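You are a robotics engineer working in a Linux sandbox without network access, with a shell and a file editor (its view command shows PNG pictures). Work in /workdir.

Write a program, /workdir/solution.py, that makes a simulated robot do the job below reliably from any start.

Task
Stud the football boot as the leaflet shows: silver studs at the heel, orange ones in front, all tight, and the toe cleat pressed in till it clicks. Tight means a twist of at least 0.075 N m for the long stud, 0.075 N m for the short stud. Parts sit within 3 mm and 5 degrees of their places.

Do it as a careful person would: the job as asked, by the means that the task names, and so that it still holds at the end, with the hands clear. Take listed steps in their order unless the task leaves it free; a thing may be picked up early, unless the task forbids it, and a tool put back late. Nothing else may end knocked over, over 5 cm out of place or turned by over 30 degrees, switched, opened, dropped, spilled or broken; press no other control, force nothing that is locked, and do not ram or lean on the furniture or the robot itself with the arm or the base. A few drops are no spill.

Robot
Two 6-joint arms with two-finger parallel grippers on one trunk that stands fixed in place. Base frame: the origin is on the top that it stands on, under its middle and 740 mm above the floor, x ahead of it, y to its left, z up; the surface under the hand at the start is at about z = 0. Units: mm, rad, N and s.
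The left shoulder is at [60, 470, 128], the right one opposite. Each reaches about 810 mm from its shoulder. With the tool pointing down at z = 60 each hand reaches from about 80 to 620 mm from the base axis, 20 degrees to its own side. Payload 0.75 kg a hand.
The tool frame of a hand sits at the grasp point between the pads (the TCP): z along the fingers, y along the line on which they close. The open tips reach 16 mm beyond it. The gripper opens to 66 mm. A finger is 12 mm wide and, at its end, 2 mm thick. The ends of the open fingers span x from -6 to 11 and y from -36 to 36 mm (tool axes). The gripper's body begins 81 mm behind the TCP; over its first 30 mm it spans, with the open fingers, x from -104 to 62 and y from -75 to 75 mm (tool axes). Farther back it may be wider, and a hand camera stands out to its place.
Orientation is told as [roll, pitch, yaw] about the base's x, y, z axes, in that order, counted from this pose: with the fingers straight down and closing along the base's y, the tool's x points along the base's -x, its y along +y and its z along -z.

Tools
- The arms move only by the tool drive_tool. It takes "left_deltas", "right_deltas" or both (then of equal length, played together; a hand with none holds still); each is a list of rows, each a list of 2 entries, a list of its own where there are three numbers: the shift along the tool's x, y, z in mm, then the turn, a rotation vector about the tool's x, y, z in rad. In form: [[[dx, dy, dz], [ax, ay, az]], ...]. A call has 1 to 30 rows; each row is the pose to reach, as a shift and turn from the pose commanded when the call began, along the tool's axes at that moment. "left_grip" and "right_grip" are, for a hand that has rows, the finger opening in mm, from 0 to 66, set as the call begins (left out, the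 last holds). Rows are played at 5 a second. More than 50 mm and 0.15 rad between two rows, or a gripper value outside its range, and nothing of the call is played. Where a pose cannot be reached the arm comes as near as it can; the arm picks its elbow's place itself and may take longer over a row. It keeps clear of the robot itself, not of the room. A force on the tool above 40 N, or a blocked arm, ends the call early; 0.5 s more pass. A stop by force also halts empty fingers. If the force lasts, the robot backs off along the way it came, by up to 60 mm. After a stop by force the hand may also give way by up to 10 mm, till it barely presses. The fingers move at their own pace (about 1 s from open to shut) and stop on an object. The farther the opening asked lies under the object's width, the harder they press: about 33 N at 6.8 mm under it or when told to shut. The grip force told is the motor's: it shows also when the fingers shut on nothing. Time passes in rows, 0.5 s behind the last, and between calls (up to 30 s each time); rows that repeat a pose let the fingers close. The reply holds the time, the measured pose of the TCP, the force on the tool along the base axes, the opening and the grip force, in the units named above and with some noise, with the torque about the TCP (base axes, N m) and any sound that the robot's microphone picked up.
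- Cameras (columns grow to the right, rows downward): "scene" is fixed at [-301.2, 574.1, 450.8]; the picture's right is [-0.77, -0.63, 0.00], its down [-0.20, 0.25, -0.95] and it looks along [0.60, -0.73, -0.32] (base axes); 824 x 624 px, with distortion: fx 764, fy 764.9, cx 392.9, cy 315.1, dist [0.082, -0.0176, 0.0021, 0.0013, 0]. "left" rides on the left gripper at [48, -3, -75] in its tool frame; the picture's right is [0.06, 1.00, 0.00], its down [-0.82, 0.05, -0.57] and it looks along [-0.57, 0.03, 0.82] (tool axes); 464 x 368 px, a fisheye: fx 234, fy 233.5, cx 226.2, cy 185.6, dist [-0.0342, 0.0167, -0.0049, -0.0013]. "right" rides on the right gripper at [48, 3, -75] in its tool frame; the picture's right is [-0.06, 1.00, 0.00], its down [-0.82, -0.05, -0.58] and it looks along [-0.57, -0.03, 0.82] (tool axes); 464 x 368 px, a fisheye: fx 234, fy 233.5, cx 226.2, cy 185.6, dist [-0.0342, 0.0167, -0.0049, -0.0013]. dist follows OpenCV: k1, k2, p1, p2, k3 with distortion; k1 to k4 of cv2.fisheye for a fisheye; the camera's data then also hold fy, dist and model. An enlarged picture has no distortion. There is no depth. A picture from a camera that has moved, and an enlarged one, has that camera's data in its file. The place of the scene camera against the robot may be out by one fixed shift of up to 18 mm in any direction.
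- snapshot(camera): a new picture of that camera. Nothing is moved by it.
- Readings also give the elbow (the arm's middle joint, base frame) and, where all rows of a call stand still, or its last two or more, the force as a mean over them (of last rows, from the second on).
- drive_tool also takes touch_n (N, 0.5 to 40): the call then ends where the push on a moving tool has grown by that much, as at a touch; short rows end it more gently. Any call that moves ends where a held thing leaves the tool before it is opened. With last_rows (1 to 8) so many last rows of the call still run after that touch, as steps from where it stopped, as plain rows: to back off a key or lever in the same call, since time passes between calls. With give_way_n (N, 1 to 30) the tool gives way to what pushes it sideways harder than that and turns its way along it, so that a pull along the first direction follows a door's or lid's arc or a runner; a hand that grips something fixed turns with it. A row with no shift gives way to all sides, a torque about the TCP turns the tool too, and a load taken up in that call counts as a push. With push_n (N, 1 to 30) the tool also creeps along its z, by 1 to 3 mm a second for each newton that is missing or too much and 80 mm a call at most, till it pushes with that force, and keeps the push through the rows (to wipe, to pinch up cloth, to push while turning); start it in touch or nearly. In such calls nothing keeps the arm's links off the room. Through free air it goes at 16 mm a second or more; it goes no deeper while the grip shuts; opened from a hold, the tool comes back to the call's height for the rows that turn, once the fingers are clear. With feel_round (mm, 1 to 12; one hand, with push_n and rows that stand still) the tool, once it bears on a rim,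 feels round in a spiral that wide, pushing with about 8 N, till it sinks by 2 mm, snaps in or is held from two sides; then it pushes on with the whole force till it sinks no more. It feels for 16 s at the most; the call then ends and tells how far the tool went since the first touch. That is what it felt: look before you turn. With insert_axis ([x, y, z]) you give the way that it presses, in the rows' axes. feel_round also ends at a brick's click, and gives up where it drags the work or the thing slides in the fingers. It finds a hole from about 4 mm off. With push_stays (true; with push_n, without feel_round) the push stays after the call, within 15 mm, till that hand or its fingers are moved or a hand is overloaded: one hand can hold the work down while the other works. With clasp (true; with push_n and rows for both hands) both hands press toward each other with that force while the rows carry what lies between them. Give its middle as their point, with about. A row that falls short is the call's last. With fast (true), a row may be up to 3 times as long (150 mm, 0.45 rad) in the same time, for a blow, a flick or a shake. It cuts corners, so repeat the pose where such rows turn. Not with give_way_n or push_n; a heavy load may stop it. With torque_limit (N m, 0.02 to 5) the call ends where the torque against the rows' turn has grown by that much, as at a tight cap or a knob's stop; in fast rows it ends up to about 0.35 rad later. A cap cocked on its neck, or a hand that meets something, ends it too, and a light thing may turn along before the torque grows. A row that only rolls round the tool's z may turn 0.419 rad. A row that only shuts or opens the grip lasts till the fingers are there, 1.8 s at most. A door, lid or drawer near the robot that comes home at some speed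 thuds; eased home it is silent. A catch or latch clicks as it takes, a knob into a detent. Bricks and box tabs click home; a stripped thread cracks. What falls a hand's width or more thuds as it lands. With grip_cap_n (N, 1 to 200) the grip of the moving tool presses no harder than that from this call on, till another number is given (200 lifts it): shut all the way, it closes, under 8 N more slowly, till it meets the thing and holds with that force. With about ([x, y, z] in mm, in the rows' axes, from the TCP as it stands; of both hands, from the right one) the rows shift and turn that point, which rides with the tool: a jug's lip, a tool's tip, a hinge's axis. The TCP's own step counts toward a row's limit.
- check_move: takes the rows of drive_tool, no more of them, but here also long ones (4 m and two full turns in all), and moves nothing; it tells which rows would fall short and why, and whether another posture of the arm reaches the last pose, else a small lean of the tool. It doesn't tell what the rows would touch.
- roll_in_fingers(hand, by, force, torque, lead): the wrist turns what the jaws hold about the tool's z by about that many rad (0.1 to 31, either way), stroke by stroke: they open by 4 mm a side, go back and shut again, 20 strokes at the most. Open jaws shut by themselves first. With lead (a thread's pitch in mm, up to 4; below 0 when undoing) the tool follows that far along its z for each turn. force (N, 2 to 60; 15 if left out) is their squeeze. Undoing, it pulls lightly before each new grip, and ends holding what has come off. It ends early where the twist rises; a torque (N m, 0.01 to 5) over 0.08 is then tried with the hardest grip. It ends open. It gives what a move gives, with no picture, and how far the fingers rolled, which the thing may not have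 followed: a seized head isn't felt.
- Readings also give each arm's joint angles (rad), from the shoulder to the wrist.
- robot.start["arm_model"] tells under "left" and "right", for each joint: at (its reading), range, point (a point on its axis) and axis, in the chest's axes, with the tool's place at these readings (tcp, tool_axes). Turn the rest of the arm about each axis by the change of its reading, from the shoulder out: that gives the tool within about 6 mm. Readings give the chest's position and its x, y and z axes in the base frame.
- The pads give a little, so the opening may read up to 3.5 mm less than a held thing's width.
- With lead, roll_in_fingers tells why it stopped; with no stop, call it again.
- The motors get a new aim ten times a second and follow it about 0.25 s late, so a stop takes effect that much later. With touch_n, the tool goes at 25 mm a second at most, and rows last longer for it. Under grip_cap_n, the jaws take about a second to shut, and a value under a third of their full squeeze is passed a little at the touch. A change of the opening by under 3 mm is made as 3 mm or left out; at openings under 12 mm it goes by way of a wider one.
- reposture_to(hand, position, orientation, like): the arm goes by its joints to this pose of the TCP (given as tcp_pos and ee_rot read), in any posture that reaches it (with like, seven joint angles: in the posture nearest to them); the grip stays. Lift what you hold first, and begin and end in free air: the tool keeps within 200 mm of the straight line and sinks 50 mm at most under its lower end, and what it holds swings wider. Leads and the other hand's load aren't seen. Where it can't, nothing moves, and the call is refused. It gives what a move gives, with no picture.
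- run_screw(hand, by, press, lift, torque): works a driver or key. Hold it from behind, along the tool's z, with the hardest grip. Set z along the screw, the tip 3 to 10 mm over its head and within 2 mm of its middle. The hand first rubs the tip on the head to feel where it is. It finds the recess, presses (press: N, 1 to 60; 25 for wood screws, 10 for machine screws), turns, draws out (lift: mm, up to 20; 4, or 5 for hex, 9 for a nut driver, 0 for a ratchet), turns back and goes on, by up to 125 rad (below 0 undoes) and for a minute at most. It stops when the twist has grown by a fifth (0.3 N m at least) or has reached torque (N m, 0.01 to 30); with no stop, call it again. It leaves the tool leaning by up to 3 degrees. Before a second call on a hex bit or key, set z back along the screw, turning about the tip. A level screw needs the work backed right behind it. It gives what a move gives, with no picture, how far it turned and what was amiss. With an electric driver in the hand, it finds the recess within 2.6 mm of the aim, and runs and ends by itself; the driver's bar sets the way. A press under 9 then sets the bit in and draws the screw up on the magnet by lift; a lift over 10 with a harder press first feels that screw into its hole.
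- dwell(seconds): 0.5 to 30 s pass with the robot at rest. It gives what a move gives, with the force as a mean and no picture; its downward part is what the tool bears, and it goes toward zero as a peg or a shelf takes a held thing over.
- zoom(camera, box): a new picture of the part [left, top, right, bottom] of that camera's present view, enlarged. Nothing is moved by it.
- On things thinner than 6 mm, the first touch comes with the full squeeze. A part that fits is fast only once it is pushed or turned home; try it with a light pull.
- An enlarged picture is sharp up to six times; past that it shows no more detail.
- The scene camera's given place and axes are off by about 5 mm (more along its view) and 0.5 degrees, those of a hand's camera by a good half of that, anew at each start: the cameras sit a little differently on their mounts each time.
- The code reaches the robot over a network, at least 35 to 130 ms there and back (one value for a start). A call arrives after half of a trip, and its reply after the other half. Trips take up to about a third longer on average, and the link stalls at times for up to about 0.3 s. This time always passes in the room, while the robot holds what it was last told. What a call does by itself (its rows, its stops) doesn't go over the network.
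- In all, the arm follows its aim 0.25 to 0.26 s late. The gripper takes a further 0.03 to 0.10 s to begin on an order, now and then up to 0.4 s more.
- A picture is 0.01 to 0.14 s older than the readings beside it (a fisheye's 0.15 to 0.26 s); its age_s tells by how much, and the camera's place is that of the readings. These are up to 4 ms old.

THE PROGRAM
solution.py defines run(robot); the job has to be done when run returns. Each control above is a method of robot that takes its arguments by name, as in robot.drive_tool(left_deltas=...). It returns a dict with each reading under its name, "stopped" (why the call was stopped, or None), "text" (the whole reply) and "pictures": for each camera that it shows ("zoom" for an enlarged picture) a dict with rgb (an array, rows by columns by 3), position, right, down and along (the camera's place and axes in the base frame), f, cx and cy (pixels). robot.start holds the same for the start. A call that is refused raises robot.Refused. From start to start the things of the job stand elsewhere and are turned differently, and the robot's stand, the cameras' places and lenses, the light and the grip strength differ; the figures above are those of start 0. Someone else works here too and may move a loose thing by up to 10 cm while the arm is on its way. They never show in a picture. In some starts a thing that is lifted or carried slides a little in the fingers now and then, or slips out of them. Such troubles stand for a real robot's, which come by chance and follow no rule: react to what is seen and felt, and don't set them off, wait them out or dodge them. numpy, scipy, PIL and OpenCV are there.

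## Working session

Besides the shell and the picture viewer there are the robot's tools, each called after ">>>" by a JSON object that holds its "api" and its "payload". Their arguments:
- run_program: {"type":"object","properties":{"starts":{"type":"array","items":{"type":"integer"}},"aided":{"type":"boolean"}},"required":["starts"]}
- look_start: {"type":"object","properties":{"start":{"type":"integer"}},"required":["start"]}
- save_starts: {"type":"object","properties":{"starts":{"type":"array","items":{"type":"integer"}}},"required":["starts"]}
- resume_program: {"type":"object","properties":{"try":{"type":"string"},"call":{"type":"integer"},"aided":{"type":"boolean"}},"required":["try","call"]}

Start 0 reads:
time_s: 0.0
left_tcp_pos: [275.4, 92.6, 301.9]
left_ee_rot: [0.01, 0.005, 0.0]
left_wrist_force: [-0.2, -0.5, 1.5]
left_wrist_torque: [0.02, 0.02, -0.03]
left_finger_gap: 66.0
left_gripper_force: 0.1
left_joint angles: [1.052, 0.351, 0.0, 0.836, 0.0, 1.967, 1.051]
left_elbow: [139.0, 332.1, 389.0]
right_tcp_pos: [256.4, -136.4, 331.7]
right_ee_rot: [-0.007, 0.005, 0.004]
right_wrist_force: [-0.7, 0.0, 0.0]
right_wrist_torque: [0.01, -0.02, 0.03]
right_finger_gap: 66.0
right_gripper_force: 0.0
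right_joint angles: [1.038, 0.185, 0.0, 0.977, 0.002, 1.988, 1.035]
right_elbow: [117.8, -372.0, 412.0]
chest position: [0.0, -0.0, 128.0]
chest axes: [[1.0, 0.0004, 0.0], [-0.0004, 1.0, 0.0], [0.0, 0.0, 1.0]]
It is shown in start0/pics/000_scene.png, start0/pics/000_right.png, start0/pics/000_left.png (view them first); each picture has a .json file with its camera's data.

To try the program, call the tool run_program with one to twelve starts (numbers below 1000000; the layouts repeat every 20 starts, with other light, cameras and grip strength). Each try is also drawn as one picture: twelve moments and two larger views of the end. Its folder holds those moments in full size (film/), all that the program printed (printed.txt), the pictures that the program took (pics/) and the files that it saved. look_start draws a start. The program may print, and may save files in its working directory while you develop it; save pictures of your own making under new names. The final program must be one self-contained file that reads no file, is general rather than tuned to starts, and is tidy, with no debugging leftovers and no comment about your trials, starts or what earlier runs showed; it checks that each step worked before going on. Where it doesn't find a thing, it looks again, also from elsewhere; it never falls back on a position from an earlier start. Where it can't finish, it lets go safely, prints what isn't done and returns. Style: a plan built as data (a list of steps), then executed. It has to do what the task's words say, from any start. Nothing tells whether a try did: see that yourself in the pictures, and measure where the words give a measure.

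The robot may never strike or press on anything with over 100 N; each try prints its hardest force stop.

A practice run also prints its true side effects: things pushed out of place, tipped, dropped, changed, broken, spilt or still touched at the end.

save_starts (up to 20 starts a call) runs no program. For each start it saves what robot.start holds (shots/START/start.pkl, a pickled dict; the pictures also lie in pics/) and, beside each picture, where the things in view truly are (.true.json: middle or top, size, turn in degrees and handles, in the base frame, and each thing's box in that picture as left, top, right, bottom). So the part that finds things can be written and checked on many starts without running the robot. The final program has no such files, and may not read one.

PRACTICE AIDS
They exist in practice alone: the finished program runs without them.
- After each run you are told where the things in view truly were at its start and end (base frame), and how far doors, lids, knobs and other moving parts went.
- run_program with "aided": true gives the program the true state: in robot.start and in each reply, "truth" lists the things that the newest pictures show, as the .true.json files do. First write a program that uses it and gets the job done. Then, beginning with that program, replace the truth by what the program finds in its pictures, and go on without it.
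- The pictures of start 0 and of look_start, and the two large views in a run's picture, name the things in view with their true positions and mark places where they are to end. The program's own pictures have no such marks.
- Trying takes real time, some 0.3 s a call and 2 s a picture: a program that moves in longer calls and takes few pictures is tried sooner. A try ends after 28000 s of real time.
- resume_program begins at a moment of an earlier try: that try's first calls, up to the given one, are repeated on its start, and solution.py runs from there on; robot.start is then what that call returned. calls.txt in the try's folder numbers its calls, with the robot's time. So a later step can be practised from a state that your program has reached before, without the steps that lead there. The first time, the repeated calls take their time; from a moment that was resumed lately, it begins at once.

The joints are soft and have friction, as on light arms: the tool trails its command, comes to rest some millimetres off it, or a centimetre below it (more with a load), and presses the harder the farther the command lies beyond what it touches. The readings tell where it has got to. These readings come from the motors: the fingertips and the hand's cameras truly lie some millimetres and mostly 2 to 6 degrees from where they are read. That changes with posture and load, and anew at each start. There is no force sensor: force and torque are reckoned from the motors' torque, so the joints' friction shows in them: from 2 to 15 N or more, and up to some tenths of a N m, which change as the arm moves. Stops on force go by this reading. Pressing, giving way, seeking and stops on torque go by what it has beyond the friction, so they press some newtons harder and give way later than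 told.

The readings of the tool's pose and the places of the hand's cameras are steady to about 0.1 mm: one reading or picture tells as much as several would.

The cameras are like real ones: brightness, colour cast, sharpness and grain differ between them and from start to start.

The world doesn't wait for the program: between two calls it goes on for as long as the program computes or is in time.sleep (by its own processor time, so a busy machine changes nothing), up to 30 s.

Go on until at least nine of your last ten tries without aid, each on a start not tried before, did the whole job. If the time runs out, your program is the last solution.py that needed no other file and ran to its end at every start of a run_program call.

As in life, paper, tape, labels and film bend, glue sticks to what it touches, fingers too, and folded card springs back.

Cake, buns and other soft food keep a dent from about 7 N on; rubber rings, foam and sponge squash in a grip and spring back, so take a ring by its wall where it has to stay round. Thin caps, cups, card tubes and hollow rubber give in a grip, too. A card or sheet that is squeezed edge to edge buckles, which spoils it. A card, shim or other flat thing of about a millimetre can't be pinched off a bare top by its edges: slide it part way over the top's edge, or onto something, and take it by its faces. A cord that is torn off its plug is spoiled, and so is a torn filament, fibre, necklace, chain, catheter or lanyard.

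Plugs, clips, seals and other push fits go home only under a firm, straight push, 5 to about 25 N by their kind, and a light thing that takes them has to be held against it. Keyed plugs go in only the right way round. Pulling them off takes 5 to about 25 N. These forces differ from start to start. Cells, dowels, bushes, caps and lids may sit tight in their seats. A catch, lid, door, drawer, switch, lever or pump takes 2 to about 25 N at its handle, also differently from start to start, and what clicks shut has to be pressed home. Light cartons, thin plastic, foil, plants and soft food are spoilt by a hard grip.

```bash
cd /workdir; ls -laR . | head -50; cat start0/pics/*.json; nproc; free -g; python3 -c "import cv2, numpy, scipy; print(cv2.__version__, numpy.__version__, scipy.__version__)"
```

```text
.:
total 16
drwxr-xr-x  4 agent agent 4096 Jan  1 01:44 .
drwxr-xr-x 22 root  root  4096 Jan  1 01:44 ..
drwxr-xr-x  2 agent agent 4096 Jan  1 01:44 pics
drwxr-xr-x  3 agent agent 4096 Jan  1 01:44 start0

./pics:
total 8
drwxr-xr-x 2 agent agent 4096 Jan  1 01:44 .
drwxr-xr-x 4 agent agent 4096 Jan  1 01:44 ..

./start0:
total 12
drwxr-xr-x 3 agent agent 4096 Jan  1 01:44 .
drwxr-xr-x 4 agent agent 4096 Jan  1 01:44 ..
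drwxr-xr-x 2 agent agent 4096 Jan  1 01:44 pics

./start0/pics:
total 1188
drwxr-xr-x 2 agent agent   4096 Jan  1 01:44 .
drwxr-xr-x 3 agent agent   4096 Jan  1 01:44 ..
-rw-r--r-- 1 agent agent    271 Jan  1  1970 000_left.json
-rw-r--r-- 1 agent agent 256726 Jan  1  1970 000_left.png
-rw-r--r-- 1 agent agent    273 Jan  1  1970 000_right.json
-rw-r--r-- 1 agent agent 257178 Jan  1  1970 000_right.png
-rw-r--r-- 1 agent agent    273 Jan  1  1970 000_scene.json
-rw-r--r-- 1 agent agent 676825 Jan  1  1970 000_scene.png
{"position": [227.7, 89.7, 377.1], "right": [-0.0586, 0.9982, 0.0106], "down": [0.8202, 0.0421, 0.5705], "along": [0.5691, 0.042, -0.8212], "f": 234.0, "cx": 226.2, "cy": 185.6, "fy": 233.5, "dist": [-0.0342, 0.0167, -0.0049, -0.0013], "model": "fisheye", "age_s": 0.242}{"position": [209.2, -133.3, 406.8], "right": [0.057, 0.9984, -0.0075], "down": [0.8198, -0.0425, 0.571], "along": [0.5698, -0.0387, -0.8209], "f": 234.0, "cx": 226.2, "cy": 185.6, "fy": 233.5, "dist": [-0.0342, 0.0167, -0.0049, -0.0013], "model": "fisheye", "age_s": 0.22}{"position": [-301.2, 574.1, 450.8], "right": [-0.773, -0.6345, 0.0], "down": [-0.2031, 0.2475, -0.9474], "along": [0.6011, -0.7323, -0.3201], "f": 764.0, "cx": 392.9, "cy": 315.1, "fy": 764.9, "dist": [0.082, -0.0176, 0.0021, 0.0013, 0], "model": "radial", "age_s": 0.077}2
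               total        used        free      shared  buff/cache   available
Mem:               3           0           3           0           0           3
Swap:              0           0           0
4.12.0 2.3.5 1.16.1
```

View /workdir/start0/pics/000_scene.png

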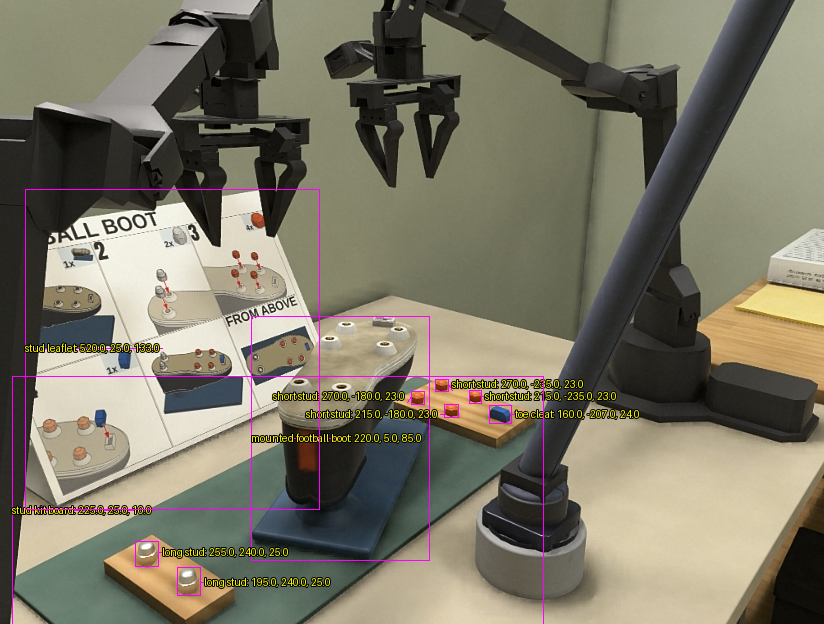

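View /workdir/start0/pics/000_right.png

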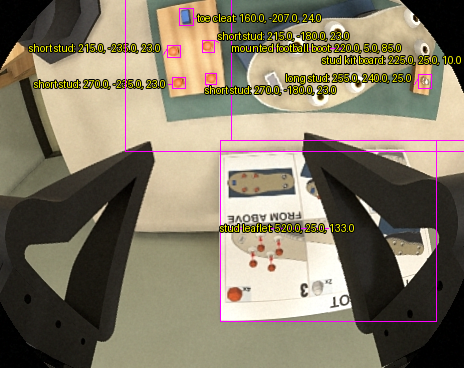

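View /workdir/start0/pics/000_left.png

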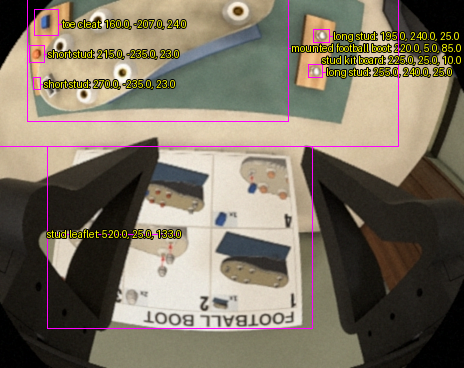

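>>> {"api": "save_starts", "payload": {"starts": [0,1,2,3,4,5,6,7,8,9]}}

```text
shots/0: start.pkl, pics/000_scene.true.json, pics/000_right.true.json, pics/000_left.true.json
shots/1: start.pkl, pics/000_scene.true.json, pics/000_right.true.json, pics/000_left.true.json
shots/2: start.pkl, pics/000_scene.true.json, pics/000_right.true.json, pics/000_left.true.json
shots/3: start.pkl, pics/000_scene.true.json, pics/000_right.true.json, pics/000_left.true.json
shots/4: start.pkl, pics/000_scene.true.json, pics/000_right.true.json, pics/000_left.true.json
shots/5: start.pkl, pics/000_scene.true.json, pics/000_right.true.json, pics/000_left.true.json
shots/6: start.pkl, pics/000_scene.true.json, pics/000_right.true.json, pics/000_left.true.json
shots/7: start.pkl, pics/000_scene.true.json, pics/000_right.true.json, pics/000_left.true.json
shots/8: start.pkl, pics/000_scene.true.json, pics/000_right.true.json, pics/000_left.true.json
shots/9: start.pkl, pics/000_scene.true.json, pics/000_right.true.json, pics/000_left.true.json
```

>>> {"api": "look_start", "payload": {"start": 1}}

```text
time_s: 0.0
left_tcp_pos: [283.9, 62.3, 299.5]
left_ee_rot: [0.012, 0.005, 0.0]
left_wrist_force: [-0.3, 1.4, -1.5]
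left_wrist_torque: [-0.03, -0.02, 0.01]
left_finger_gap: 66.0
left_gripper_force: 0.0
left_joint angles: [1.068, 0.539, 0.0, 0.531, 0.0, 2.086, 1.068]
left_elbow: [159.0, 290.0, 355.1]
right_tcp_pos: [289.2, -204.6, 302.0]
right_ee_rot: [-0.007, 0.003, 0.003]
right_wrist_force: [-0.3, 0.3, 0.5]
right_wrist_torque: [0.0, 0.02, -0.01]
right_finger_gap: 66.0
right_gripper_force: 0.1
right_joint angles: [0.859, 0.005, 0.0, 1.316, -0.002, 1.829, 0.855]
right_elbow: [100.3, -424.0, 428.0]
chest position: [-0.1, -0.1, 127.9]
chest axes: [[1.0, 0.0004, 0.0], [-0.0004, 1.0, 0.0], [0.0, 0.0, 1.0]]
pictures: runs/002_start1/pics/000_scene.png, runs/002_start1/pics/000_right.png, runs/002_start1/pics/000_left.png
```

>>> {"api": "save_starts", "payload": {"starts": [10,11,12,13,14,15,16,17,18,19]}}

```text
shots/10: start.pkl, pics/000_scene.true.json, pics/000_right.true.json, pics/000_left.true.json
shots/11: start.pkl, pics/000_scene.true.json, pics/000_right.true.json, pics/000_left.true.json
shots/12: start.pkl, pics/000_scene.true.json, pics/000_right.true.json, pics/000_left.true.json
shots/13: start.pkl, pics/000_scene.true.json, pics/000_right.true.json, pics/000_left.true.json
shots/14: start.pkl, pics/000_scene.true.json, pics/000_right.true.json, pics/000_left.true.json
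shots/15: start.pkl, pics/000_scene.true.json, pics/000_right.true.json, pics/000_left.true.json
shots/16: start.pkl, pics/000_scene.true.json, pics/000_right.true.json, pics/000_left.true.json
shots/17: start.pkl, pics/000_scene.true.json, pics/000_right.true.json, pics/000_left.true.json
shots/18: start.pkl, pics/000_scene.true.json, pics/000_right.true.json, pics/000_left.true.json
shots/19: start.pkl, pics/000_scene.true.json, pics/000_right.true.json, pics/000_left.true.json
```

```bash
cd /workdir; ls -R shots/0; cat shots/0/pics/000_scene.true.json; echo; cat shots/1/pics/000_scene.true.json; python3 -c "
import pickle
s=pickle.load(open('shots/0/start.pkl','rb'))
for k,v in s.items():
    if k=='pictures':
        for c,p in v.items(): print(c,{a:(b.shape if a=='rgb' else b) for a,b in p.items()})
    else: print(k,repr(v))
"
```

```text
shots/0:
pics
start.pkl

shots/0/pics:
000_left.json
000_left.png
000_left.true.json
000_right.json
000_right.png
000_right.true.json
000_scene.json
000_scene.png
000_scene.true.json
{"time_s": 0.0, "things": [{"name": "mounted football boot", "centre": [220.0, 5.0, 85.0], "size": [275.0, 120.0, 157.0], "yaw": -65.0, "tilt": 0, "foot_top_z": [6.0, 163.0], "box": [251, 316, 429, 560]}, {"name": "long stud", "centre": [255.0, 240.0, 25.0], "size": [16.0, 18.0, 24.0], "yaw": -90.0, "tilt": 0, "foot_top_z": [13.0, 37.0], "box": [135, 541, 158, 566]}, {"name": "long stud", "centre": [195.0, 240.0, 25.0], "size": [16.0, 18.0, 24.0], "yaw": -90.0, "tilt": 0, "foot_top_z": [13.0, 37.0], "box": [177, 567, 200, 595]}, {"name": "short stud", "centre": [270.0, -180.0, 23.0], "size": [16.0, 18.0, 20.0], "yaw": -90.0, "tilt": 0, "foot_top_z": [13.0, 33.0], "box": [411, 391, 424, 404]}, {"name": "short stud", "centre": [215.0, -180.0, 23.0],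 "size": [16.0, 18.0, 20.0], "yaw": -90.0, "tilt": 0, "foot_top_z": [13.0, 33.0], "box": [444, 404, 458, 417]}, {"name": "short stud", "centre": [270.0, -235.0, 23.0], "size": [16.0, 18.0, 20.0], "yaw": -90.0, "tilt": 0, "foot_top_z": [13.0, 33.0], "box": [435, 379, 448, 391]}, {"name": "short stud", "centre": [215.0, -235.0, 23.0], "size": [16.0, 18.0, 20.0], "yaw": -90.0, "tilt": 0, "foot_top_z": [13.0, 33.0], "box": [469, 390, 481, 403]}, {"name": "toe cleat", "centre": [160.0, -207.0, 24.0], "size": [12.0, 25.0, 20.0], "yaw": -90.0, "tilt": 0, "foot_top_z": [15.0, 34.0], "box": [489, 405, 511, 423]}, {"name": "stud kit board", "centre": [225.0, 25.0, 10.0], "size": [600.0, 240.0, 20.0], "yaw": -90.0, "tilt": 0, "foot_top_z": [0.0, 20.0], "box": [12, 376, 543, 646]}, {"name": "stud leaflet", "centre": [520.0, 25.0, 133.0], "size": [420.0, 193.0, 265.0], "yaw": -90.0, "tilt": 0, "foot_top_z": [0.0, 265.0], "box": [25, 189, 319, 509]}]}
{"time_s": 0.0, "things": [{"name": "mounted football boot", "centre": [305.0, -25.0, 85.0], "size": [275.0, 120.0, 157.0], "yaw": -90.0, "tilt": 0, "foot_top_z": [6.0, 163.0], "box": [193, 331, 477, 578]}, {"name": "long stud", "centre": [355.0, 190.0, 25.0], "size": [16.0, 18.0, 24.0], "yaw": -90.0, "tilt": 0, "foot_top_z": [13.0, 37.0], "box": [102, 538, 127, 565]}, {"name": "long stud", "centre": [295.0, 190.0, 25.0], "size": [16.0, 18.0, 24.0], "yaw": -90.0, "tilt": 0, "foot_top_z": [13.0, 37.0], "box": [143, 560, 170, 590]}, {"name": "short stud", "centre": [370.0, -230.0, 23.0], "size": [16.0, 18.0, 20.0], "yaw": -90.0, "tilt": 0, "foot_top_z": [13.0, 33.0], "box": [421, 415, 435, 429]}, {"name": "short stud", "centre": [315.0, -230.0, 23.0], "size": [16.0, 18.0, 20.0], "yaw": -90.0, "tilt": 0, "foot_top_z": [13.0, 33.0], "box": [457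, 425, 472, 439]}, {"name": "short stud", "centre": [370.0, -285.0, 23.0], "size": [16.0, 18.0, 20.0], "yaw": -90.0, "tilt": 0, "foot_top_z": [13.0, 33.0], "box": [449, 404, 463, 418]}, {"name": "short stud", "centre": [315.0, -285.0, 23.0], "size": [16.0, 18.0, 20.0], "yaw": -90.0, "tilt": 0, "foot_top_z": [13.0, 33.0], "box": [485, 414, 500, 428]}, {"name": "toe cleat", "centre": [260.0, -257.0, 24.0], "size": [12.0, 25.0, 20.0], "yaw": -90.0, "tilt": 0, "foot_top_z": [15.0, 34.0], "box": [507, 427, 531, 445]}, {"name": "stud kit board", "centre": [325.0, -25.0, 10.0], "size": [600.0, 240.0, 20.0], "yaw": -90.0, "tilt": 0, "foot_top_z": [0.0, 20.0], "box": [-42, 407, 593, 649]}, {"name": "stud leaflet", "centre": [620.0, -25.0, 133.0], "size": [420.0, 193.0, 265.0], "yaw": -90.0, "tilt": 0, "foot_top_z": [0.0, 265.0], "box": [-32, 207, 317, 522]}]}stopped None
text 'time_s: 0.0\nleft_tcp_pos: [275.4, 92.6, 301.9]\nleft_ee_rot: [0.01, 0.005, 0.0]\nleft_wrist_force: [-0.2, -0.5, 1.5]\nleft_wrist_torque: [0.02, 0.02, -0.03]\nleft_finger_gap: 66.0\nleft_gripper_force: 0.1\nleft_joint angles: [1.052, 0.351, 0.0, 0.836, 0.0, 1.967, 1.051]\nleft_elbow: [139.0, 332.1, 389.0]\nright_tcp_pos: [256.4, -136.4, 331.7]\nright_ee_rot: [-0.007, 0.005, 0.004]\nright_wrist_force: [-0.7, 0.0, 0.0]\nright_wrist_torque: [0.01, -0.02, 0.03]\nright_finger_gap: 66.0\nright_gripper_force: 0.0\nright_joint angles: [1.038, 0.185, 0.0, 0.977, 0.002, 1.988, 1.035]\nright_elbow: [117.8, -372.0, 412.0]\nchest position: [0.0, -0.0, 128.0]\nchest axes: [[1.0, 0.0004, 0.0], [-0.0004, 1.0, 0.0], [0.0, 0.0, 1.0]]'
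time_s 0.0
left_tcp_pos [275.4, 92.6, 301.9]
left_ee_rot [0.01, 0.005, 0.0]
left_wrist_force [-0.2, -0.5, 1.5]
left_wrist_torque [0.02, 0.02, -0.03]
left_finger_gap 66.0
left_gripper_force 0.1
left_joint angles [1.052, 0.351, 0.0, 0.836, 0.0, 1.967, 1.051]
left_elbow [139.0, 332.1, 389.0]
right_tcp_pos [256.4, -136.4, 331.7]
right_ee_rot [-0.007, 0.005, 0.004]
right_wrist_force [-0.7, 0.0, 0.0]
right_wrist_torque [0.01, -0.02, 0.03]
right_finger_gap 66.0
right_gripper_force 0.0
right_joint angles [1.038, 0.185, 0.0, 0.977, 0.002, 1.988, 1.035]
right_elbow [117.8, -372.0, 412.0]
chest position [0.0, -0.0, 128.0]
chest axes [[1.0, 0.0004, 0.0], [-0.0004, 1.0, 0.0], [0.0, 0.0, 1.0]]
scene {'position': array([-301.2,  574.1,  450.8]), 'right': array([-0.773 , -0.6345,  0.    ]), 'down': array([-0.2031,  0.2475, -0.9474]), 'along': array([ 0.6011, -0.7323, -0.3201]), 'f': 764.0, 'cx': 392.9, 'cy': 315.1, 'fy': 764.9, 'dist': array([ 0.082 , -0.0176,  0.0021,  0.0013,  0.    ]), 'model': 'radial', 'age_s': 0.077, 'rgb': (624, 824, 3)}
right {'position': array([ 209.2, -133.3,  406.8]), 'right': array([ 0.057 ,  0.9984, -0.0075]), 'down': array([ 0.8198, -0.0425,  0.571 ]), 'along': array([ 0.5698, -0.0387, -0.8209]), 'f': 234.0, 'cx': 226.2, 'cy': 185.6, 'fy': 233.5, 'dist': array([-0.0342,  0.0167, -0.0049, -0.0013]), 'model': 'fisheye', 'age_s': 0.22, 'rgb': (368, 464, 3)}
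left {'position': array([227.7,  89.7, 377.1]), 'right': array([-0.0586,  0.9982,  0.0106]), 'down': array([0.8202, 0.0421, 0.5705]), 'along': array([ 0.5691,  0.042 , -0.8212]), 'f': 234.0, 'cx': 226.2, 'cy': 185.6, 'fy': 233.5, 'dist': array([-0.0342,  0.0167, -0.0049, -0.0013]), 'model': 'fisheye', 'age_s': 0.242, 'rgb': (368, 464, 3)}
arm_model {'left': {'at': [1.05243, 0.35081, 0.0, 0.83654, 0.00017, 1.96699, 1.05051], 'range': [[-3.05433, 3.05433], [-1.81514, 1.22173], [0.0, 0.0], [0.03491, 3.10669], [-3.05433, 3.05433], [-1.8326, 2.19911], [-3.05433, 3.05433]], 'point': [[60.0, 470.0, -48.0], [60.0, 470.0, 0.0], [60.0, 470.0, 0.0], [138.8, 331.9, 261.3], [230.7, 170.7, 336.1], [276.6, 90.2, 373.5], [275.9, 91.4, 268.8]], 'axis': [[0.0, 0.0, -1.0], [0.8687, 0.4954, 0.0], [0.0, 0.0, 0.0], [0.8687, 0.4954, 0.0], [-0.4594, 0.8056, -0.3741], [0.8687, 0.4954, -0.0001], [0.0064, -0.0111, 0.9999]], 'slides': [False, False, False, False, False, False, False], 'tcp': [275.4, 92.4, 173.8], 'tool_axes': [[-1.0, 0.0012, 0.0056], [0.0013, 0.9999, 0.0111], [-0.0056, 0.0111, -0.9999]]}, 'right': {'at': [1.03777, 0.18431, 0.0, 0.97704, 0.00192, 1.9888, 1.03533], 'range': [[-3.05433, 3.05433], [-1.81514, 1.22173], [0.0, 0.0], [0.03491, 3.10669], [-3.05433, 3.05433], [-1.8326, 2.19911], [-3.05433, 3.05433]], 'point': [[60.0, -470.0, -48.0], [60.0, -470.0, 0.0], [60.0, -470.0, 0.0], [117.7, -372.2, 284.0], [210.9, -214.2, 363.7], [257.5, -135.2, 403.5], [256.9, -135.9, 298.7]], 'axis': [[0.0, 0.0, 1.0], [-0.8613, 0.5082, 0.0], [0.0, 0.0, 0.0], [-0.8613, 0.5082, 0.0], [0.4662, 0.7901, 0.3981], [-0.8617, 0.5075, 0.0018], [-0.0059, -0.0065, -1.0]], 'slides': [False, False, False, False, False, False, False], 'tcp': [256.4, -136.5, 203.7], 'tool_axes': [[-1.0, -0.0025, 0.0051], [-0.0025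, 1.0, -0.0064], [-0.0051, -0.0065, -1.0]]}}
```

```bash
cd /workdir; python3 -c "
import json,pickle
for i in range(20):
    s=pickle.load(open(f'shots/{i}/start.pkl','rb'))
    T={}
    for c in ('scene','left','right'):
        for t in json.load(open(f'shots/{i}/pics/000_{c}.true.json'))['things']:
            T[(t['name'],tuple(t['centre']))]=t
    print(i,s['left_tcp_pos'],s['right_tcp_pos'],s['pictures']['scene']['position'], s['chest position'], s['arm_model']['left']['point'][0])
    for k,t in T.items(): print('    ',t['name'],t['centre'],t['size'],t['yaw'])
" | cut -c1-200
python3 -c "
from PIL import Image
for n in range(2):
  W=Image.new('RGB',(824*3//2+412,624*3//2))
  for i in range(10):
    W.paste(Image.open(f'/workdir/shots/{i+10*n}/pics/000_scene.png').resize((412,312)),((i%4)*412,(i//4)*312))
  W.save(f'/workdir/pics/all_scene{n}.png')
"
```

```text
0 [275.4, 92.6, 301.9] [256.4, -136.4, 331.7] [-301.2  574.1  450.8] [0.0, -0.0, 128.0] [60.0, 470.0, -48.0]
     mounted football boot [220.0, 5.0, 85.0] [275.0, 120.0, 157.0] -65.0
     long stud [255.0, 240.0, 25.0] [16.0, 18.0, 24.0] -90.0
     long stud [195.0, 240.0, 25.0] [16.0, 18.0, 24.0] -90.0
     short stud [270.0, -180.0, 23.0] [16.0, 18.0, 20.0] -90.0
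     short stud [215.0, -180.0, 23.0] [16.0, 18.0, 20.0] -90.0
     short stud [270.0, -235.0, 23.0] [16.0, 18.0, 20.0] -90.0
     short stud [215.0, -235.0, 23.0] [16.0, 18.0, 20.0] -90.0
     toe cleat [160.0, -207.0, 24.0] [12.0, 25.0, 20.0] -90.0
     stud kit board [225.0, 25.0, 10.0] [600.0, 240.0, 20.0] -90.0
     stud leaflet [520.0, 25.0, 133.0] [420.0, 193.0, 265.0] -90.0
1 [283.9, 62.3, 299.5] [289.2, -204.6, 302.0] [-240.1  519.7  344.8] [-0.1, -0.1, 127.9] [60.0, 470.0, -48.0]
     mounted football boot [305.0, -25.0, 85.0] [275.0, 120.0, 157.0] -90.0
     long stud [355.0, 190.0, 25.0] [16.0, 18.0, 24.0] -90.0
     long stud [295.0, 190.0, 25.0] [16.0, 18.0, 24.0] -90.0
     short stud [370.0, -230.0, 23.0] [16.0, 18.0, 20.0] -90.0
     short stud [315.0, -230.0, 23.0] [16.0, 18.0, 20.0] -90.0
     short stud [370.0, -285.0, 23.0] [16.0, 18.0, 20.0] -90.0
     short stud [315.0, -285.0, 23.0] [16.0, 18.0, 20.0] -90.0
     toe cleat [260.0, -257.0, 24.0] [12.0, 25.0, 20.0] -90.0
     stud kit board [325.0, -25.0, 10.0] [600.0, 240.0, 20.0] -90.0
     stud leaflet [620.0, -25.0, 133.0] [420.0, 193.0, 265.0] -90.0
2 [268.8, 110.1, 301.6] [275.4, -93.1, 301.6] [-278.8  582.7  359.5] [-0.0, 0.1, 127.9] [60.0, 470.0, -48.0]
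     mounted football boot [259.0, 72.0, 85.0] [275.0, 120.0, 157.0] -95.0
     long stud [300.0, 243.0, 25.0] [16.0, 18.0, 24.0] -89.0
     long stud [240.0, 241.0, 25.0] [16.0, 18.0, 24.0] -89.0
     short stud [323.0, -177.0, 23.0] [16.0, 18.0, 20.0] -89.0
     short stud [268.0, -178.0, 23.0] [16.0, 18.0, 20.0] -89.0
     short stud [324.0, -232.0, 23.0] [16.0, 18.0, 20.0] -89.0
     short stud [269.0, -233.0, 23.0] [16.0, 18.0, 20.0] -89.0
     toe cleat [214.0, -207.0, 24.0] [12.0, 25.0, 20.0] -89.0
     stud kit board [274.0, 27.0, 10.0] [600.0, 240.0, 20.0] -89.0
     stud leaflet [570.0, 25.0, 133.0] [420.0, 193.0, 265.0] -90.0
3 [300.4, 469.8, 326.1] [282.6, -212.9, 302.5] [-279.3 -579.7  549.5] [0.2, 0.0, 128.1] [60.0, 470.0, -48.0]
     mounted football boot [212.0, -1.0, 85.0] [275.0, 120.0, 157.0] -112.0
     long stud [255.0, 190.0, 25.0] [16.0, 18.0, 24.0] -90.0
     long stud [195.0, 190.0, 25.0] [16.0, 18.0, 24.0] -90.0
     short stud [270.0, -230.0, 23.0] [16.0, 18.0, 20.0] -90.0
     short stud [215.0, -230.0, 23.0] [16.0, 18.0, 20.0] -90.0
     short stud [270.0, -285.0, 23.0] [16.0, 18.0, 20.0] -90.0
     short stud [215.0, -285.0, 23.0] [16.0, 18.0, 20.0] -90.0
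     toe cleat [160.0, -257.0, 24.0] [12.0, 25.0, 20.0] -90.0
     stud kit board [225.0, -25.0, 10.0] [600.0, 240.0, 20.0] -90.0
     stud leaflet [520.0, -25.0, 133.0] [420.0, 193.0, 265.0] -90.0
4 [299.8, 470.5, 326.1] [291.3, -201.5, 302.3] [-332.  -432.3  706.4] [0.0, 0.0, 128.0] [60.0, 470.0, -48.0]
     mounted football boot [223.0, 3.0, 85.0] [275.0, 120.0, 157.0] -77.0
     long stud [255.0, 190.0, 25.0] [16.0, 18.0, 24.0] -90.0
     long stud [195.0, 190.0, 25.0] [16.0, 18.0, 24.0] -90.0
     short stud [270.0, -230.0, 23.0] [16.0, 18.0, 20.0] -90.0
     short stud [215.0, -230.0, 23.0] [16.0, 18.0, 20.0] -90.0
     short stud [270.0, -285.0, 23.0] [16.0, 18.0, 20.0] -90.0
     short stud [215.0, -285.0, 23.0] [16.0, 18.0, 20.0] -90.0
     toe cleat [160.0, -257.0, 24.0] [12.0, 25.0, 20.0] -90.0
     stud kit board [225.0, -25.0, 10.0] [600.0, 240.0, 20.0] -90.0
     stud leaflet [520.0, -25.0, 133.0] [420.0, 193.0, 265.0] -90.0
5 [285.6, 53.0, 300.6] [301.8, -186.9, 303.0] [-199.3 -651.4  509.4] [-0.1, 0.1, 127.9] [60.0, 470.0, -48.0]
     mounted football boot [194.0, 45.0, 85.0] [275.0, 120.0, 157.0] 85.0
     long stud [244.0, 227.0, 25.0] [16.0, 18.0, 24.0] -88.0
     long stud [184.0, 225.0, 25.0] [16.0, 18.0, 24.0] -88.0
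     short stud [272.0, -192.0, 23.0] [16.0, 18.0, 20.0] -88.0
     short stud [217.0, -194.0, 23.0] [16.0, 18.0, 20.0] -88.0
     short stud [274.0, -247.0, 23.0] [16.0, 18.0, 20.0] -88.0
     short stud [219.0, -249.0, 23.0] [16.0, 18.0, 20.0] -88.0
     toe cleat [163.0, -223.0, 24.0] [12.0, 25.0, 20.0] -88.0
     stud kit board [221.0, 11.0, 10.0] [600.0, 240.0, 20.0] -88.0
     stud leaflet [520.0, 26.0, 133.0] [420.0, 193.0, 265.0] -92.0
6 [300.2, 469.9, 325.9] [280.1, -311.0, 355.2] [-134.8 -446.8  812.7] [0.2, -0.0, 128.1] [60.0, 470.0, -48.0]
     mounted football boot [258.0, -71.0, 85.0] [275.0, 120.0, 157.0] 14.0
     long stud [305.0, 190.0, 25.0] [16.0, 18.0, 24.0] -90.0
     long stud [245.0, 190.0, 25.0] [16.0, 18.0, 24.0] -90.0
     short stud [320.0, -230.0, 23.0] [16.0, 18.0, 20.0] -90.0
     short stud [265.0, -230.0, 23.0] [16.0, 18.0, 20.0] -90.0
     short stud [320.0, -285.0, 23.0] [16.0, 18.0, 20.0] -90.0
     short stud [265.0, -285.0, 23.0] [16.0, 18.0, 20.0] -90.0
     toe cleat [210.0, -257.0, 24.0] [12.0, 25.0, 20.0] -90.0
     stud kit board [275.0, -25.0, 10.0] [600.0, 240.0, 20.0] -90.0
7 [279.6, 79.1, 301.6] [311.4, -168.4, 302.2] [-244.4 -567.9  361.6] [0.1, -0.1, 128.1] [60.0, 470.0, -48.0]
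     mounted football boot [307.0, -52.0, 85.0] [275.0, 120.0, 157.0] 18.0
     long stud [355.0, 240.0, 25.0] [16.0, 18.0, 24.0] -90.0
     long stud [295.0, 240.0, 25.0] [16.0, 18.0, 24.0] -90.0
     short stud [370.0, -180.0, 23.0] [16.0, 18.0, 20.0] -90.0
     short stud [315.0, -180.0, 23.0] [16.0, 18.0, 20.0] -90.0
     short stud [370.0, -235.0, 23.0] [16.0, 18.0, 20.0] -90.0
     short stud [315.0, -235.0, 23.0] [16.0, 18.0, 20.0] -90.0
     toe cleat [260.0, -208.0, 24.0] [12.0, 25.0, 20.0] -90.0
     stud kit board [325.0, 25.0, 10.0] [600.0, 240.0, 20.0] -90.0
     stud leaflet [619.0, 40.0, 133.0] [420.0, 193.0, 265.0] -90.0
8 [281.0, 73.6, 300.8] [284.1, -212.1, 302.9] [ 77.  -43.9 988.4] [-0.0, 0.0, 127.9] [60.0, 470.0, -48.0]
     mounted football boot [302.0, 0.0, 85.0] [275.0, 120.0, 157.0] -13.0
     long stud [355.0, 190.0, 25.0] [16.0, 18.0, 24.0] -90.0
     long stud [295.0, 190.0, 25.0] [16.0, 18.0, 24.0] -90.0
     short stud [370.0, -230.0, 23.0] [16.0, 18.0, 20.0] -90.0
     short stud [315.0, -230.0, 23.0] [16.0, 18.0, 20.0] -90.0
     short stud [370.0, -285.0, 23.0] [16.0, 18.0, 20.0] -90.0
     short stud [315.0, -285.0, 23.0] [16.0, 18.0, 20.0] -90.0
     toe cleat [260.0, -257.0, 24.0] [12.0, 25.0, 20.0] -90.0
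     stud kit board [325.0, -25.0, 10.0] [600.0, 240.0, 20.0] -90.0
     stud leaflet [620.0, -25.0, 133.0] [420.0, 193.0, 265.0] -90.0
9 [267.7, 113.3, 325.2] [311.0, -169.8, 302.2] [-313.9 -466.5  433.2] [0.1, 0.1, 128.0] [60.0, 470.0, -48.0]
     mounted football boot [258.0, -26.0, 85.0] [275.0, 120.0, 157.0] -7.0
     long stud [305.0, 290.0, 25.0] [16.0, 18.0, 24.0] -90.0
     long stud [245.0, 290.0, 25.0] [16.0, 18.0, 24.0] -90.0
     short stud [320.0, -130.0, 23.0] [16.0, 18.0, 20.0] -90.0
     short stud [265.0, -130.0, 23.0] [16.0, 18.0, 20.0] -90.0
     short stud [320.0, -185.0, 23.0] [16.0, 18.0, 20.0] -90.0
     short stud [265.0, -185.0, 23.0] [16.0, 18.0, 20.0] -90.0
     toe cleat [210.0, -157.0, 24.0] [12.0, 25.0, 20.0] -90.0
     stud kit board [275.0, 75.0, 10.0] [600.0, 240.0, 20.0] -90.0
     stud leaflet [570.0, 75.0, 133.0] [420.0, 193.0, 265.0] -90.0
10 [300.2, 469.7, 325.8] [382.1, -405.4, 302.9] [ -85.9 -509.5  872.3] [-0.2, -0.0, 128.1] [60.0, 470.0, -48.0]
     mounted football boot [268.0, -46.0, 85.0] [275.0, 120.0, 157.0] 52.0
     long stud [305.0, 190.0, 25.0] [16.0, 18.0, 24.0] -90.0
     long stud [245.0, 190.0, 25.0] [16.0, 18.0, 24.0] -90.0
     short stud [320.0, -230.0, 23.0] [16.0, 18.0, 20.0] -90.0
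     short stud [265.0, -230.0, 23.0] [16.0, 18.0, 20.0] -90.0
     short stud [320.0, -285.0, 23.0] [16.0, 18.0, 20.0] -90.0
     short stud [265.0, -285.0, 23.0] [16.0, 18.0, 20.0] -90.0
     toe cleat [210.0, -258.0, 24.0] [12.0, 25.0, 20.0] -90.0
11 [300.4, 470.1, 325.8] [321.1, -268.8, 302.6] [-211.2 -436.3  769.9] [0.0, 0.0, 128.1] [60.0, 470.0, -48.0]
     mounted football boot [224.0, -97.0, 83.0] [275.0, 120.0, 157.0] -179.0
     long stud [301.0, 191.0, 25.0] [16.0, 18.0, 24.0] -89.0
     long stud [241.0, 191.0, 25.0] [16.0, 18.0, 24.0] -89.0
     short stud [321.0, -228.0, 23.0] [16.0, 18.0, 20.0] -89.0
     short stud [266.0, -229.0, 23.0] [16.0, 18.0, 20.0] -89.0
     short stud [322.0, -283.0, 23.0] [16.0, 18.0, 20.0] -89.0
     short stud [267.0, -284.0, 23.0] [16.0, 18.0, 20.0] -89.0
     toe cleat [212.0, -257.0, 24.0] [12.0, 25.0, 20.0] -89.0
     stud kit board [274.0, -24.0, 10.0] [600.0, 240.0, 20.0] -89.0
     stud leaflet [573.0, -44.0, 133.0] [420.0, 193.0, 265.0] -89.0
12 [263.1, 123.8, 302.4] [284.0, -60.9, 300.8] [118.  661.2 692.7] [0.1, 0.0, 128.0] [60.0, 470.0, -48.0]
     mounted football boot [302.0, 94.0, 85.0] [275.0, 120.0, 157.0] -141.0
     long stud [355.0, 290.0, 25.0] [16.0, 18.0, 24.0] -90.0
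     long stud [295.0, 290.0, 25.0] [16.0, 18.0, 24.0] -90.0
     short stud [370.0, -130.0, 23.0] [16.0, 18.0, 20.0] -90.0
     short stud [315.0, -130.0, 23.0] [16.0, 18.0, 20.0] -90.0
     short stud [370.0, -185.0, 23.0] [16.0, 18.0, 20.0] -90.0
     short stud [315.0, -185.0, 23.0] [16.0, 18.0, 20.0] -90.0
     toe cleat [260.0, -157.0, 24.0] [12.0, 25.0, 20.0] -90.0
     stud kit board [325.0, 75.0, 10.0] [600.0, 240.0, 20.0] -90.0
     stud leaflet [620.0, 75.0, 133.0] [420.0, 193.0, 265.0] -90.0
13 [271.2, 104.5, 300.9] [291.4, -201.3, 302.6] [-203.6  460.   615.3] [0.0, 0.1, 127.9] [60.0, 470.0, -48.0]
     mounted football boot [277.0, 84.0, 85.0] [275.0, 120.0, 157.0] 9.0
     long stud [305.0, 190.0, 25.0] [16.0, 18.0, 24.0] -90.0
     long stud [245.0, 190.0, 25.0] [16.0, 18.0, 24.0] -90.0
     short stud [320.0, -230.0, 23.0] [16.0, 18.0, 20.0] -90.0
     short stud [265.0, -230.0, 23.0] [16.0, 18.0, 20.0] -90.0
     short stud [320.0, -285.0, 23.0] [16.0, 18.0, 20.0] -90.0
     short stud [265.0, -285.0, 23.0] [16.0, 18.0, 20.0] -90.0
     toe cleat [210.0, -257.0, 24.0] [12.0, 25.0, 20.0] -90.0
     stud kit board [275.0, -25.0, 10.0] [600.0, 240.0, 20.0] -90.0
     stud leaflet [570.0, -26.0, 133.0] [420.0, 193.0, 265.0] -88.0
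14 [283.4, 63.8, 301.0] [274.4, -224.1, 302.7] [ 57.   -8.2 992.9] [0.1, 0.0, 128.0] [60.0, 470.0, -48.0]
     mounted football boot [258.0, 37.0, 85.0] [275.0, 120.0, 157.0] -5.0
     long stud [305.0, 190.0, 25.0] [16.0, 18.0, 24.0] -90.0
     long stud [245.0, 190.0, 25.0] [16.0, 18.0, 24.0] -90.0
     short stud [320.0, -230.0, 23.0] [16.0, 18.0, 20.0] -90.0
     short stud [265.0, -230.0, 23.0] [16.0, 18.0, 20.0] -90.0
     short stud [320.0, -285.0, 23.0] [16.0, 18.0, 20.0] -90.0
     short stud [265.0, -285.0, 23.0] [16.0, 18.0, 20.0] -90.0
     toe cleat [210.0, -257.0, 24.0] [12.0, 25.0, 20.0] -90.0
     stud kit board [275.0, -25.0, 10.0] [600.0, 240.0, 20.0] -90.0
     stud leaflet [570.0, -25.0, 133.0] [420.0, 193.0, 265.0] -90.0
15 [285.5, 56.1, 300.3] [329.2, -297.1, 303.2] [-92.  -19.1 627.1] [-0.1, 0.0, 128.1] [60.0, 470.0, -48.0]
     mounted football boot [222.0, 35.0, 85.0] [275.0, 120.0, 157.0] -13.0
     long stud [255.0, 190.0, 25.0] [16.0, 18.0, 24.0] -90.0
     long stud [195.0, 190.0, 25.0] [16.0, 18.0, 24.0] -90.0
     short stud [270.0, -230.0, 23.0] [16.0, 18.0, 20.0] -90.0
     short stud [215.0, -230.0, 23.0] [16.0, 18.0, 20.0] -90.0
     short stud [270.0, -285.0, 23.0] [16.0, 18.0, 20.0] -90.0
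     short stud [215.0, -285.0, 23.0] [16.0, 18.0, 20.0] -90.0
     toe cleat [160.0, -257.0, 24.0] [12.0, 25.0, 20.0] -90.0
     stud leaflet [522.0, 50.0, 133.0] [420.0, 193.0, 265.0] -90.0
     stud kit board [225.0, -25.0, 10.0] [600.0, 240.0, 20.0] -90.0
16 [300.0, 469.4, 326.1] [321.4, -267.2, 302.2] [-326.3  638.7  682.2] [-0.2, -0.1, 128.0] [60.0, 470.0, -48.0]
     mounted football boot [219.0, 7.0, 85.0] [275.0, 120.0, 157.0] 46.0
     long stud [255.0, 190.0, 25.0] [16.0, 18.0, 24.0] -90.0
     long stud [195.0, 190.0, 25.0] [16.0, 18.0, 24.0] -90.0
     short stud [270.0, -230.0, 23.0] [16.0, 18.0, 20.0] -90.0
     short stud [215.0, -230.0, 23.0] [16.0, 18.0, 20.0] -90.0
     short stud [270.0, -285.0, 23.0] [16.0, 18.0, 20.0] -90.0
     short stud [215.0, -285.0, 23.0] [16.0, 18.0, 20.0] -90.0
     toe cleat [160.0, -257.0, 24.0] [12.0, 25.0, 20.0] -90.0
     stud leaflet [520.0, -25.0, 133.0] [420.0, 193.0, 265.0] -90.0
     stud kit board [225.0, -25.0, 10.0] [600.0, 240.0, 20.0] -90.0
17 [300.5, 470.5, 325.9] [293.5, -198.2, 302.1] [-227.9 -470.2  715.7] [-0.1, -0.1, 128.0] [60.0, 470.0, -48.0]
     mounted football boot [249.0, -11.0, 83.0] [275.0, 120.0, 157.0] -171.0
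     long stud [305.0, 190.0, 25.0] [16.0, 18.0, 24.0] -90.0
     long stud [245.0, 190.0, 25.0] [16.0, 18.0, 24.0] -90.0
     short stud [320.0, -230.0, 23.0] [16.0, 18.0, 20.0] -90.0
     short stud [265.0, -230.0, 23.0] [16.0, 18.0, 20.0] -90.0
     short stud [320.0, -285.0, 23.0] [16.0, 18.0, 20.0] -90.0
     short stud [265.0, -285.0, 23.0] [16.0, 18.0, 20.0] -90.0
     toe cleat [210.0, -257.0, 24.0] [12.0, 25.0, 20.0] -90.0
     stud kit board [275.0, -25.0, 10.0] [600.0, 240.0, 20.0] -90.0
     stud leaflet [570.0, 49.0, 133.0] [420.0, 193.0, 265.0] -88.0
18 [300.5, 470.6, 341.7] [311.3, -279.8, 344.7] [-255.1 -353.5  802.9] [-0.1, 0.1, 127.9] [60.0, 470.0, -48.0]
     mounted football boot [233.0, -57.0, 83.0] [275.0, 120.0, 157.0] 162.0
     long stud [305.0, 190.0, 25.0] [16.0, 18.0, 24.0] -90.0
     long stud [245.0, 190.0, 25.0] [16.0, 18.0, 24.0] -90.0
     short stud [320.0, -230.0, 23.0] [16.0, 18.0, 20.0] -90.0
     short stud [265.0, -230.0, 23.0] [16.0, 18.0, 20.0] -90.0
     short stud [320.0, -285.0, 23.0] [16.0, 18.0, 20.0] -90.0
     short stud [265.0, -285.0, 23.0] [16.0, 18.0, 20.0] -90.0
     toe cleat [210.0, -257.0, 24.0] [12.0, 25.0, 20.0] -90.0
     stud kit board [275.0, -25.0, 10.0] [600.0, 240.0, 20.0] -90.0
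     stud leaflet [570.0, -19.0, 133.0] [420.0, 193.0, 265.0] -92.0
19 [308.8, 174.1, 302.5] [282.3, -67.0, 301.6] [  26.7 -129.9  967.5] [0.0, 0.1, 128.1] [60.0, 470.0, -48.0]
     mounted football boot [240.0, 109.0, 85.0] [275.0, 120.0, 157.0] -57.0
     long stud [298.0, 286.0, 25.0] [16.0, 18.0, 24.0] -88.0
     long stud [238.0, 285.0, 25.0] [16.0, 18.0, 24.0] -88.0
     short stud [325.0, -133.0, 23.0] [16.0, 18.0, 20.0] -88.0
     short stud [270.0, -135.0, 23.0] [16.0, 18.0, 20.0] -88.0
     short stud [327.0, -188.0, 23.0] [16.0, 18.0, 20.0] -88.0
     short stud [272.0, -190.0, 23.0] [16.0, 18.0, 20.0] -88.0
     toe cleat [216.0, -164.0, 24.0] [12.0, 25.0, 20.0] -88.0
     stud kit board [274.0, 71.0, 10.0] [600.0, 240.0, 20.0] -88.0
     stud leaflet [571.0, 64.0, 133.0] [420.0, 193.0, 265.0] -90.0
```

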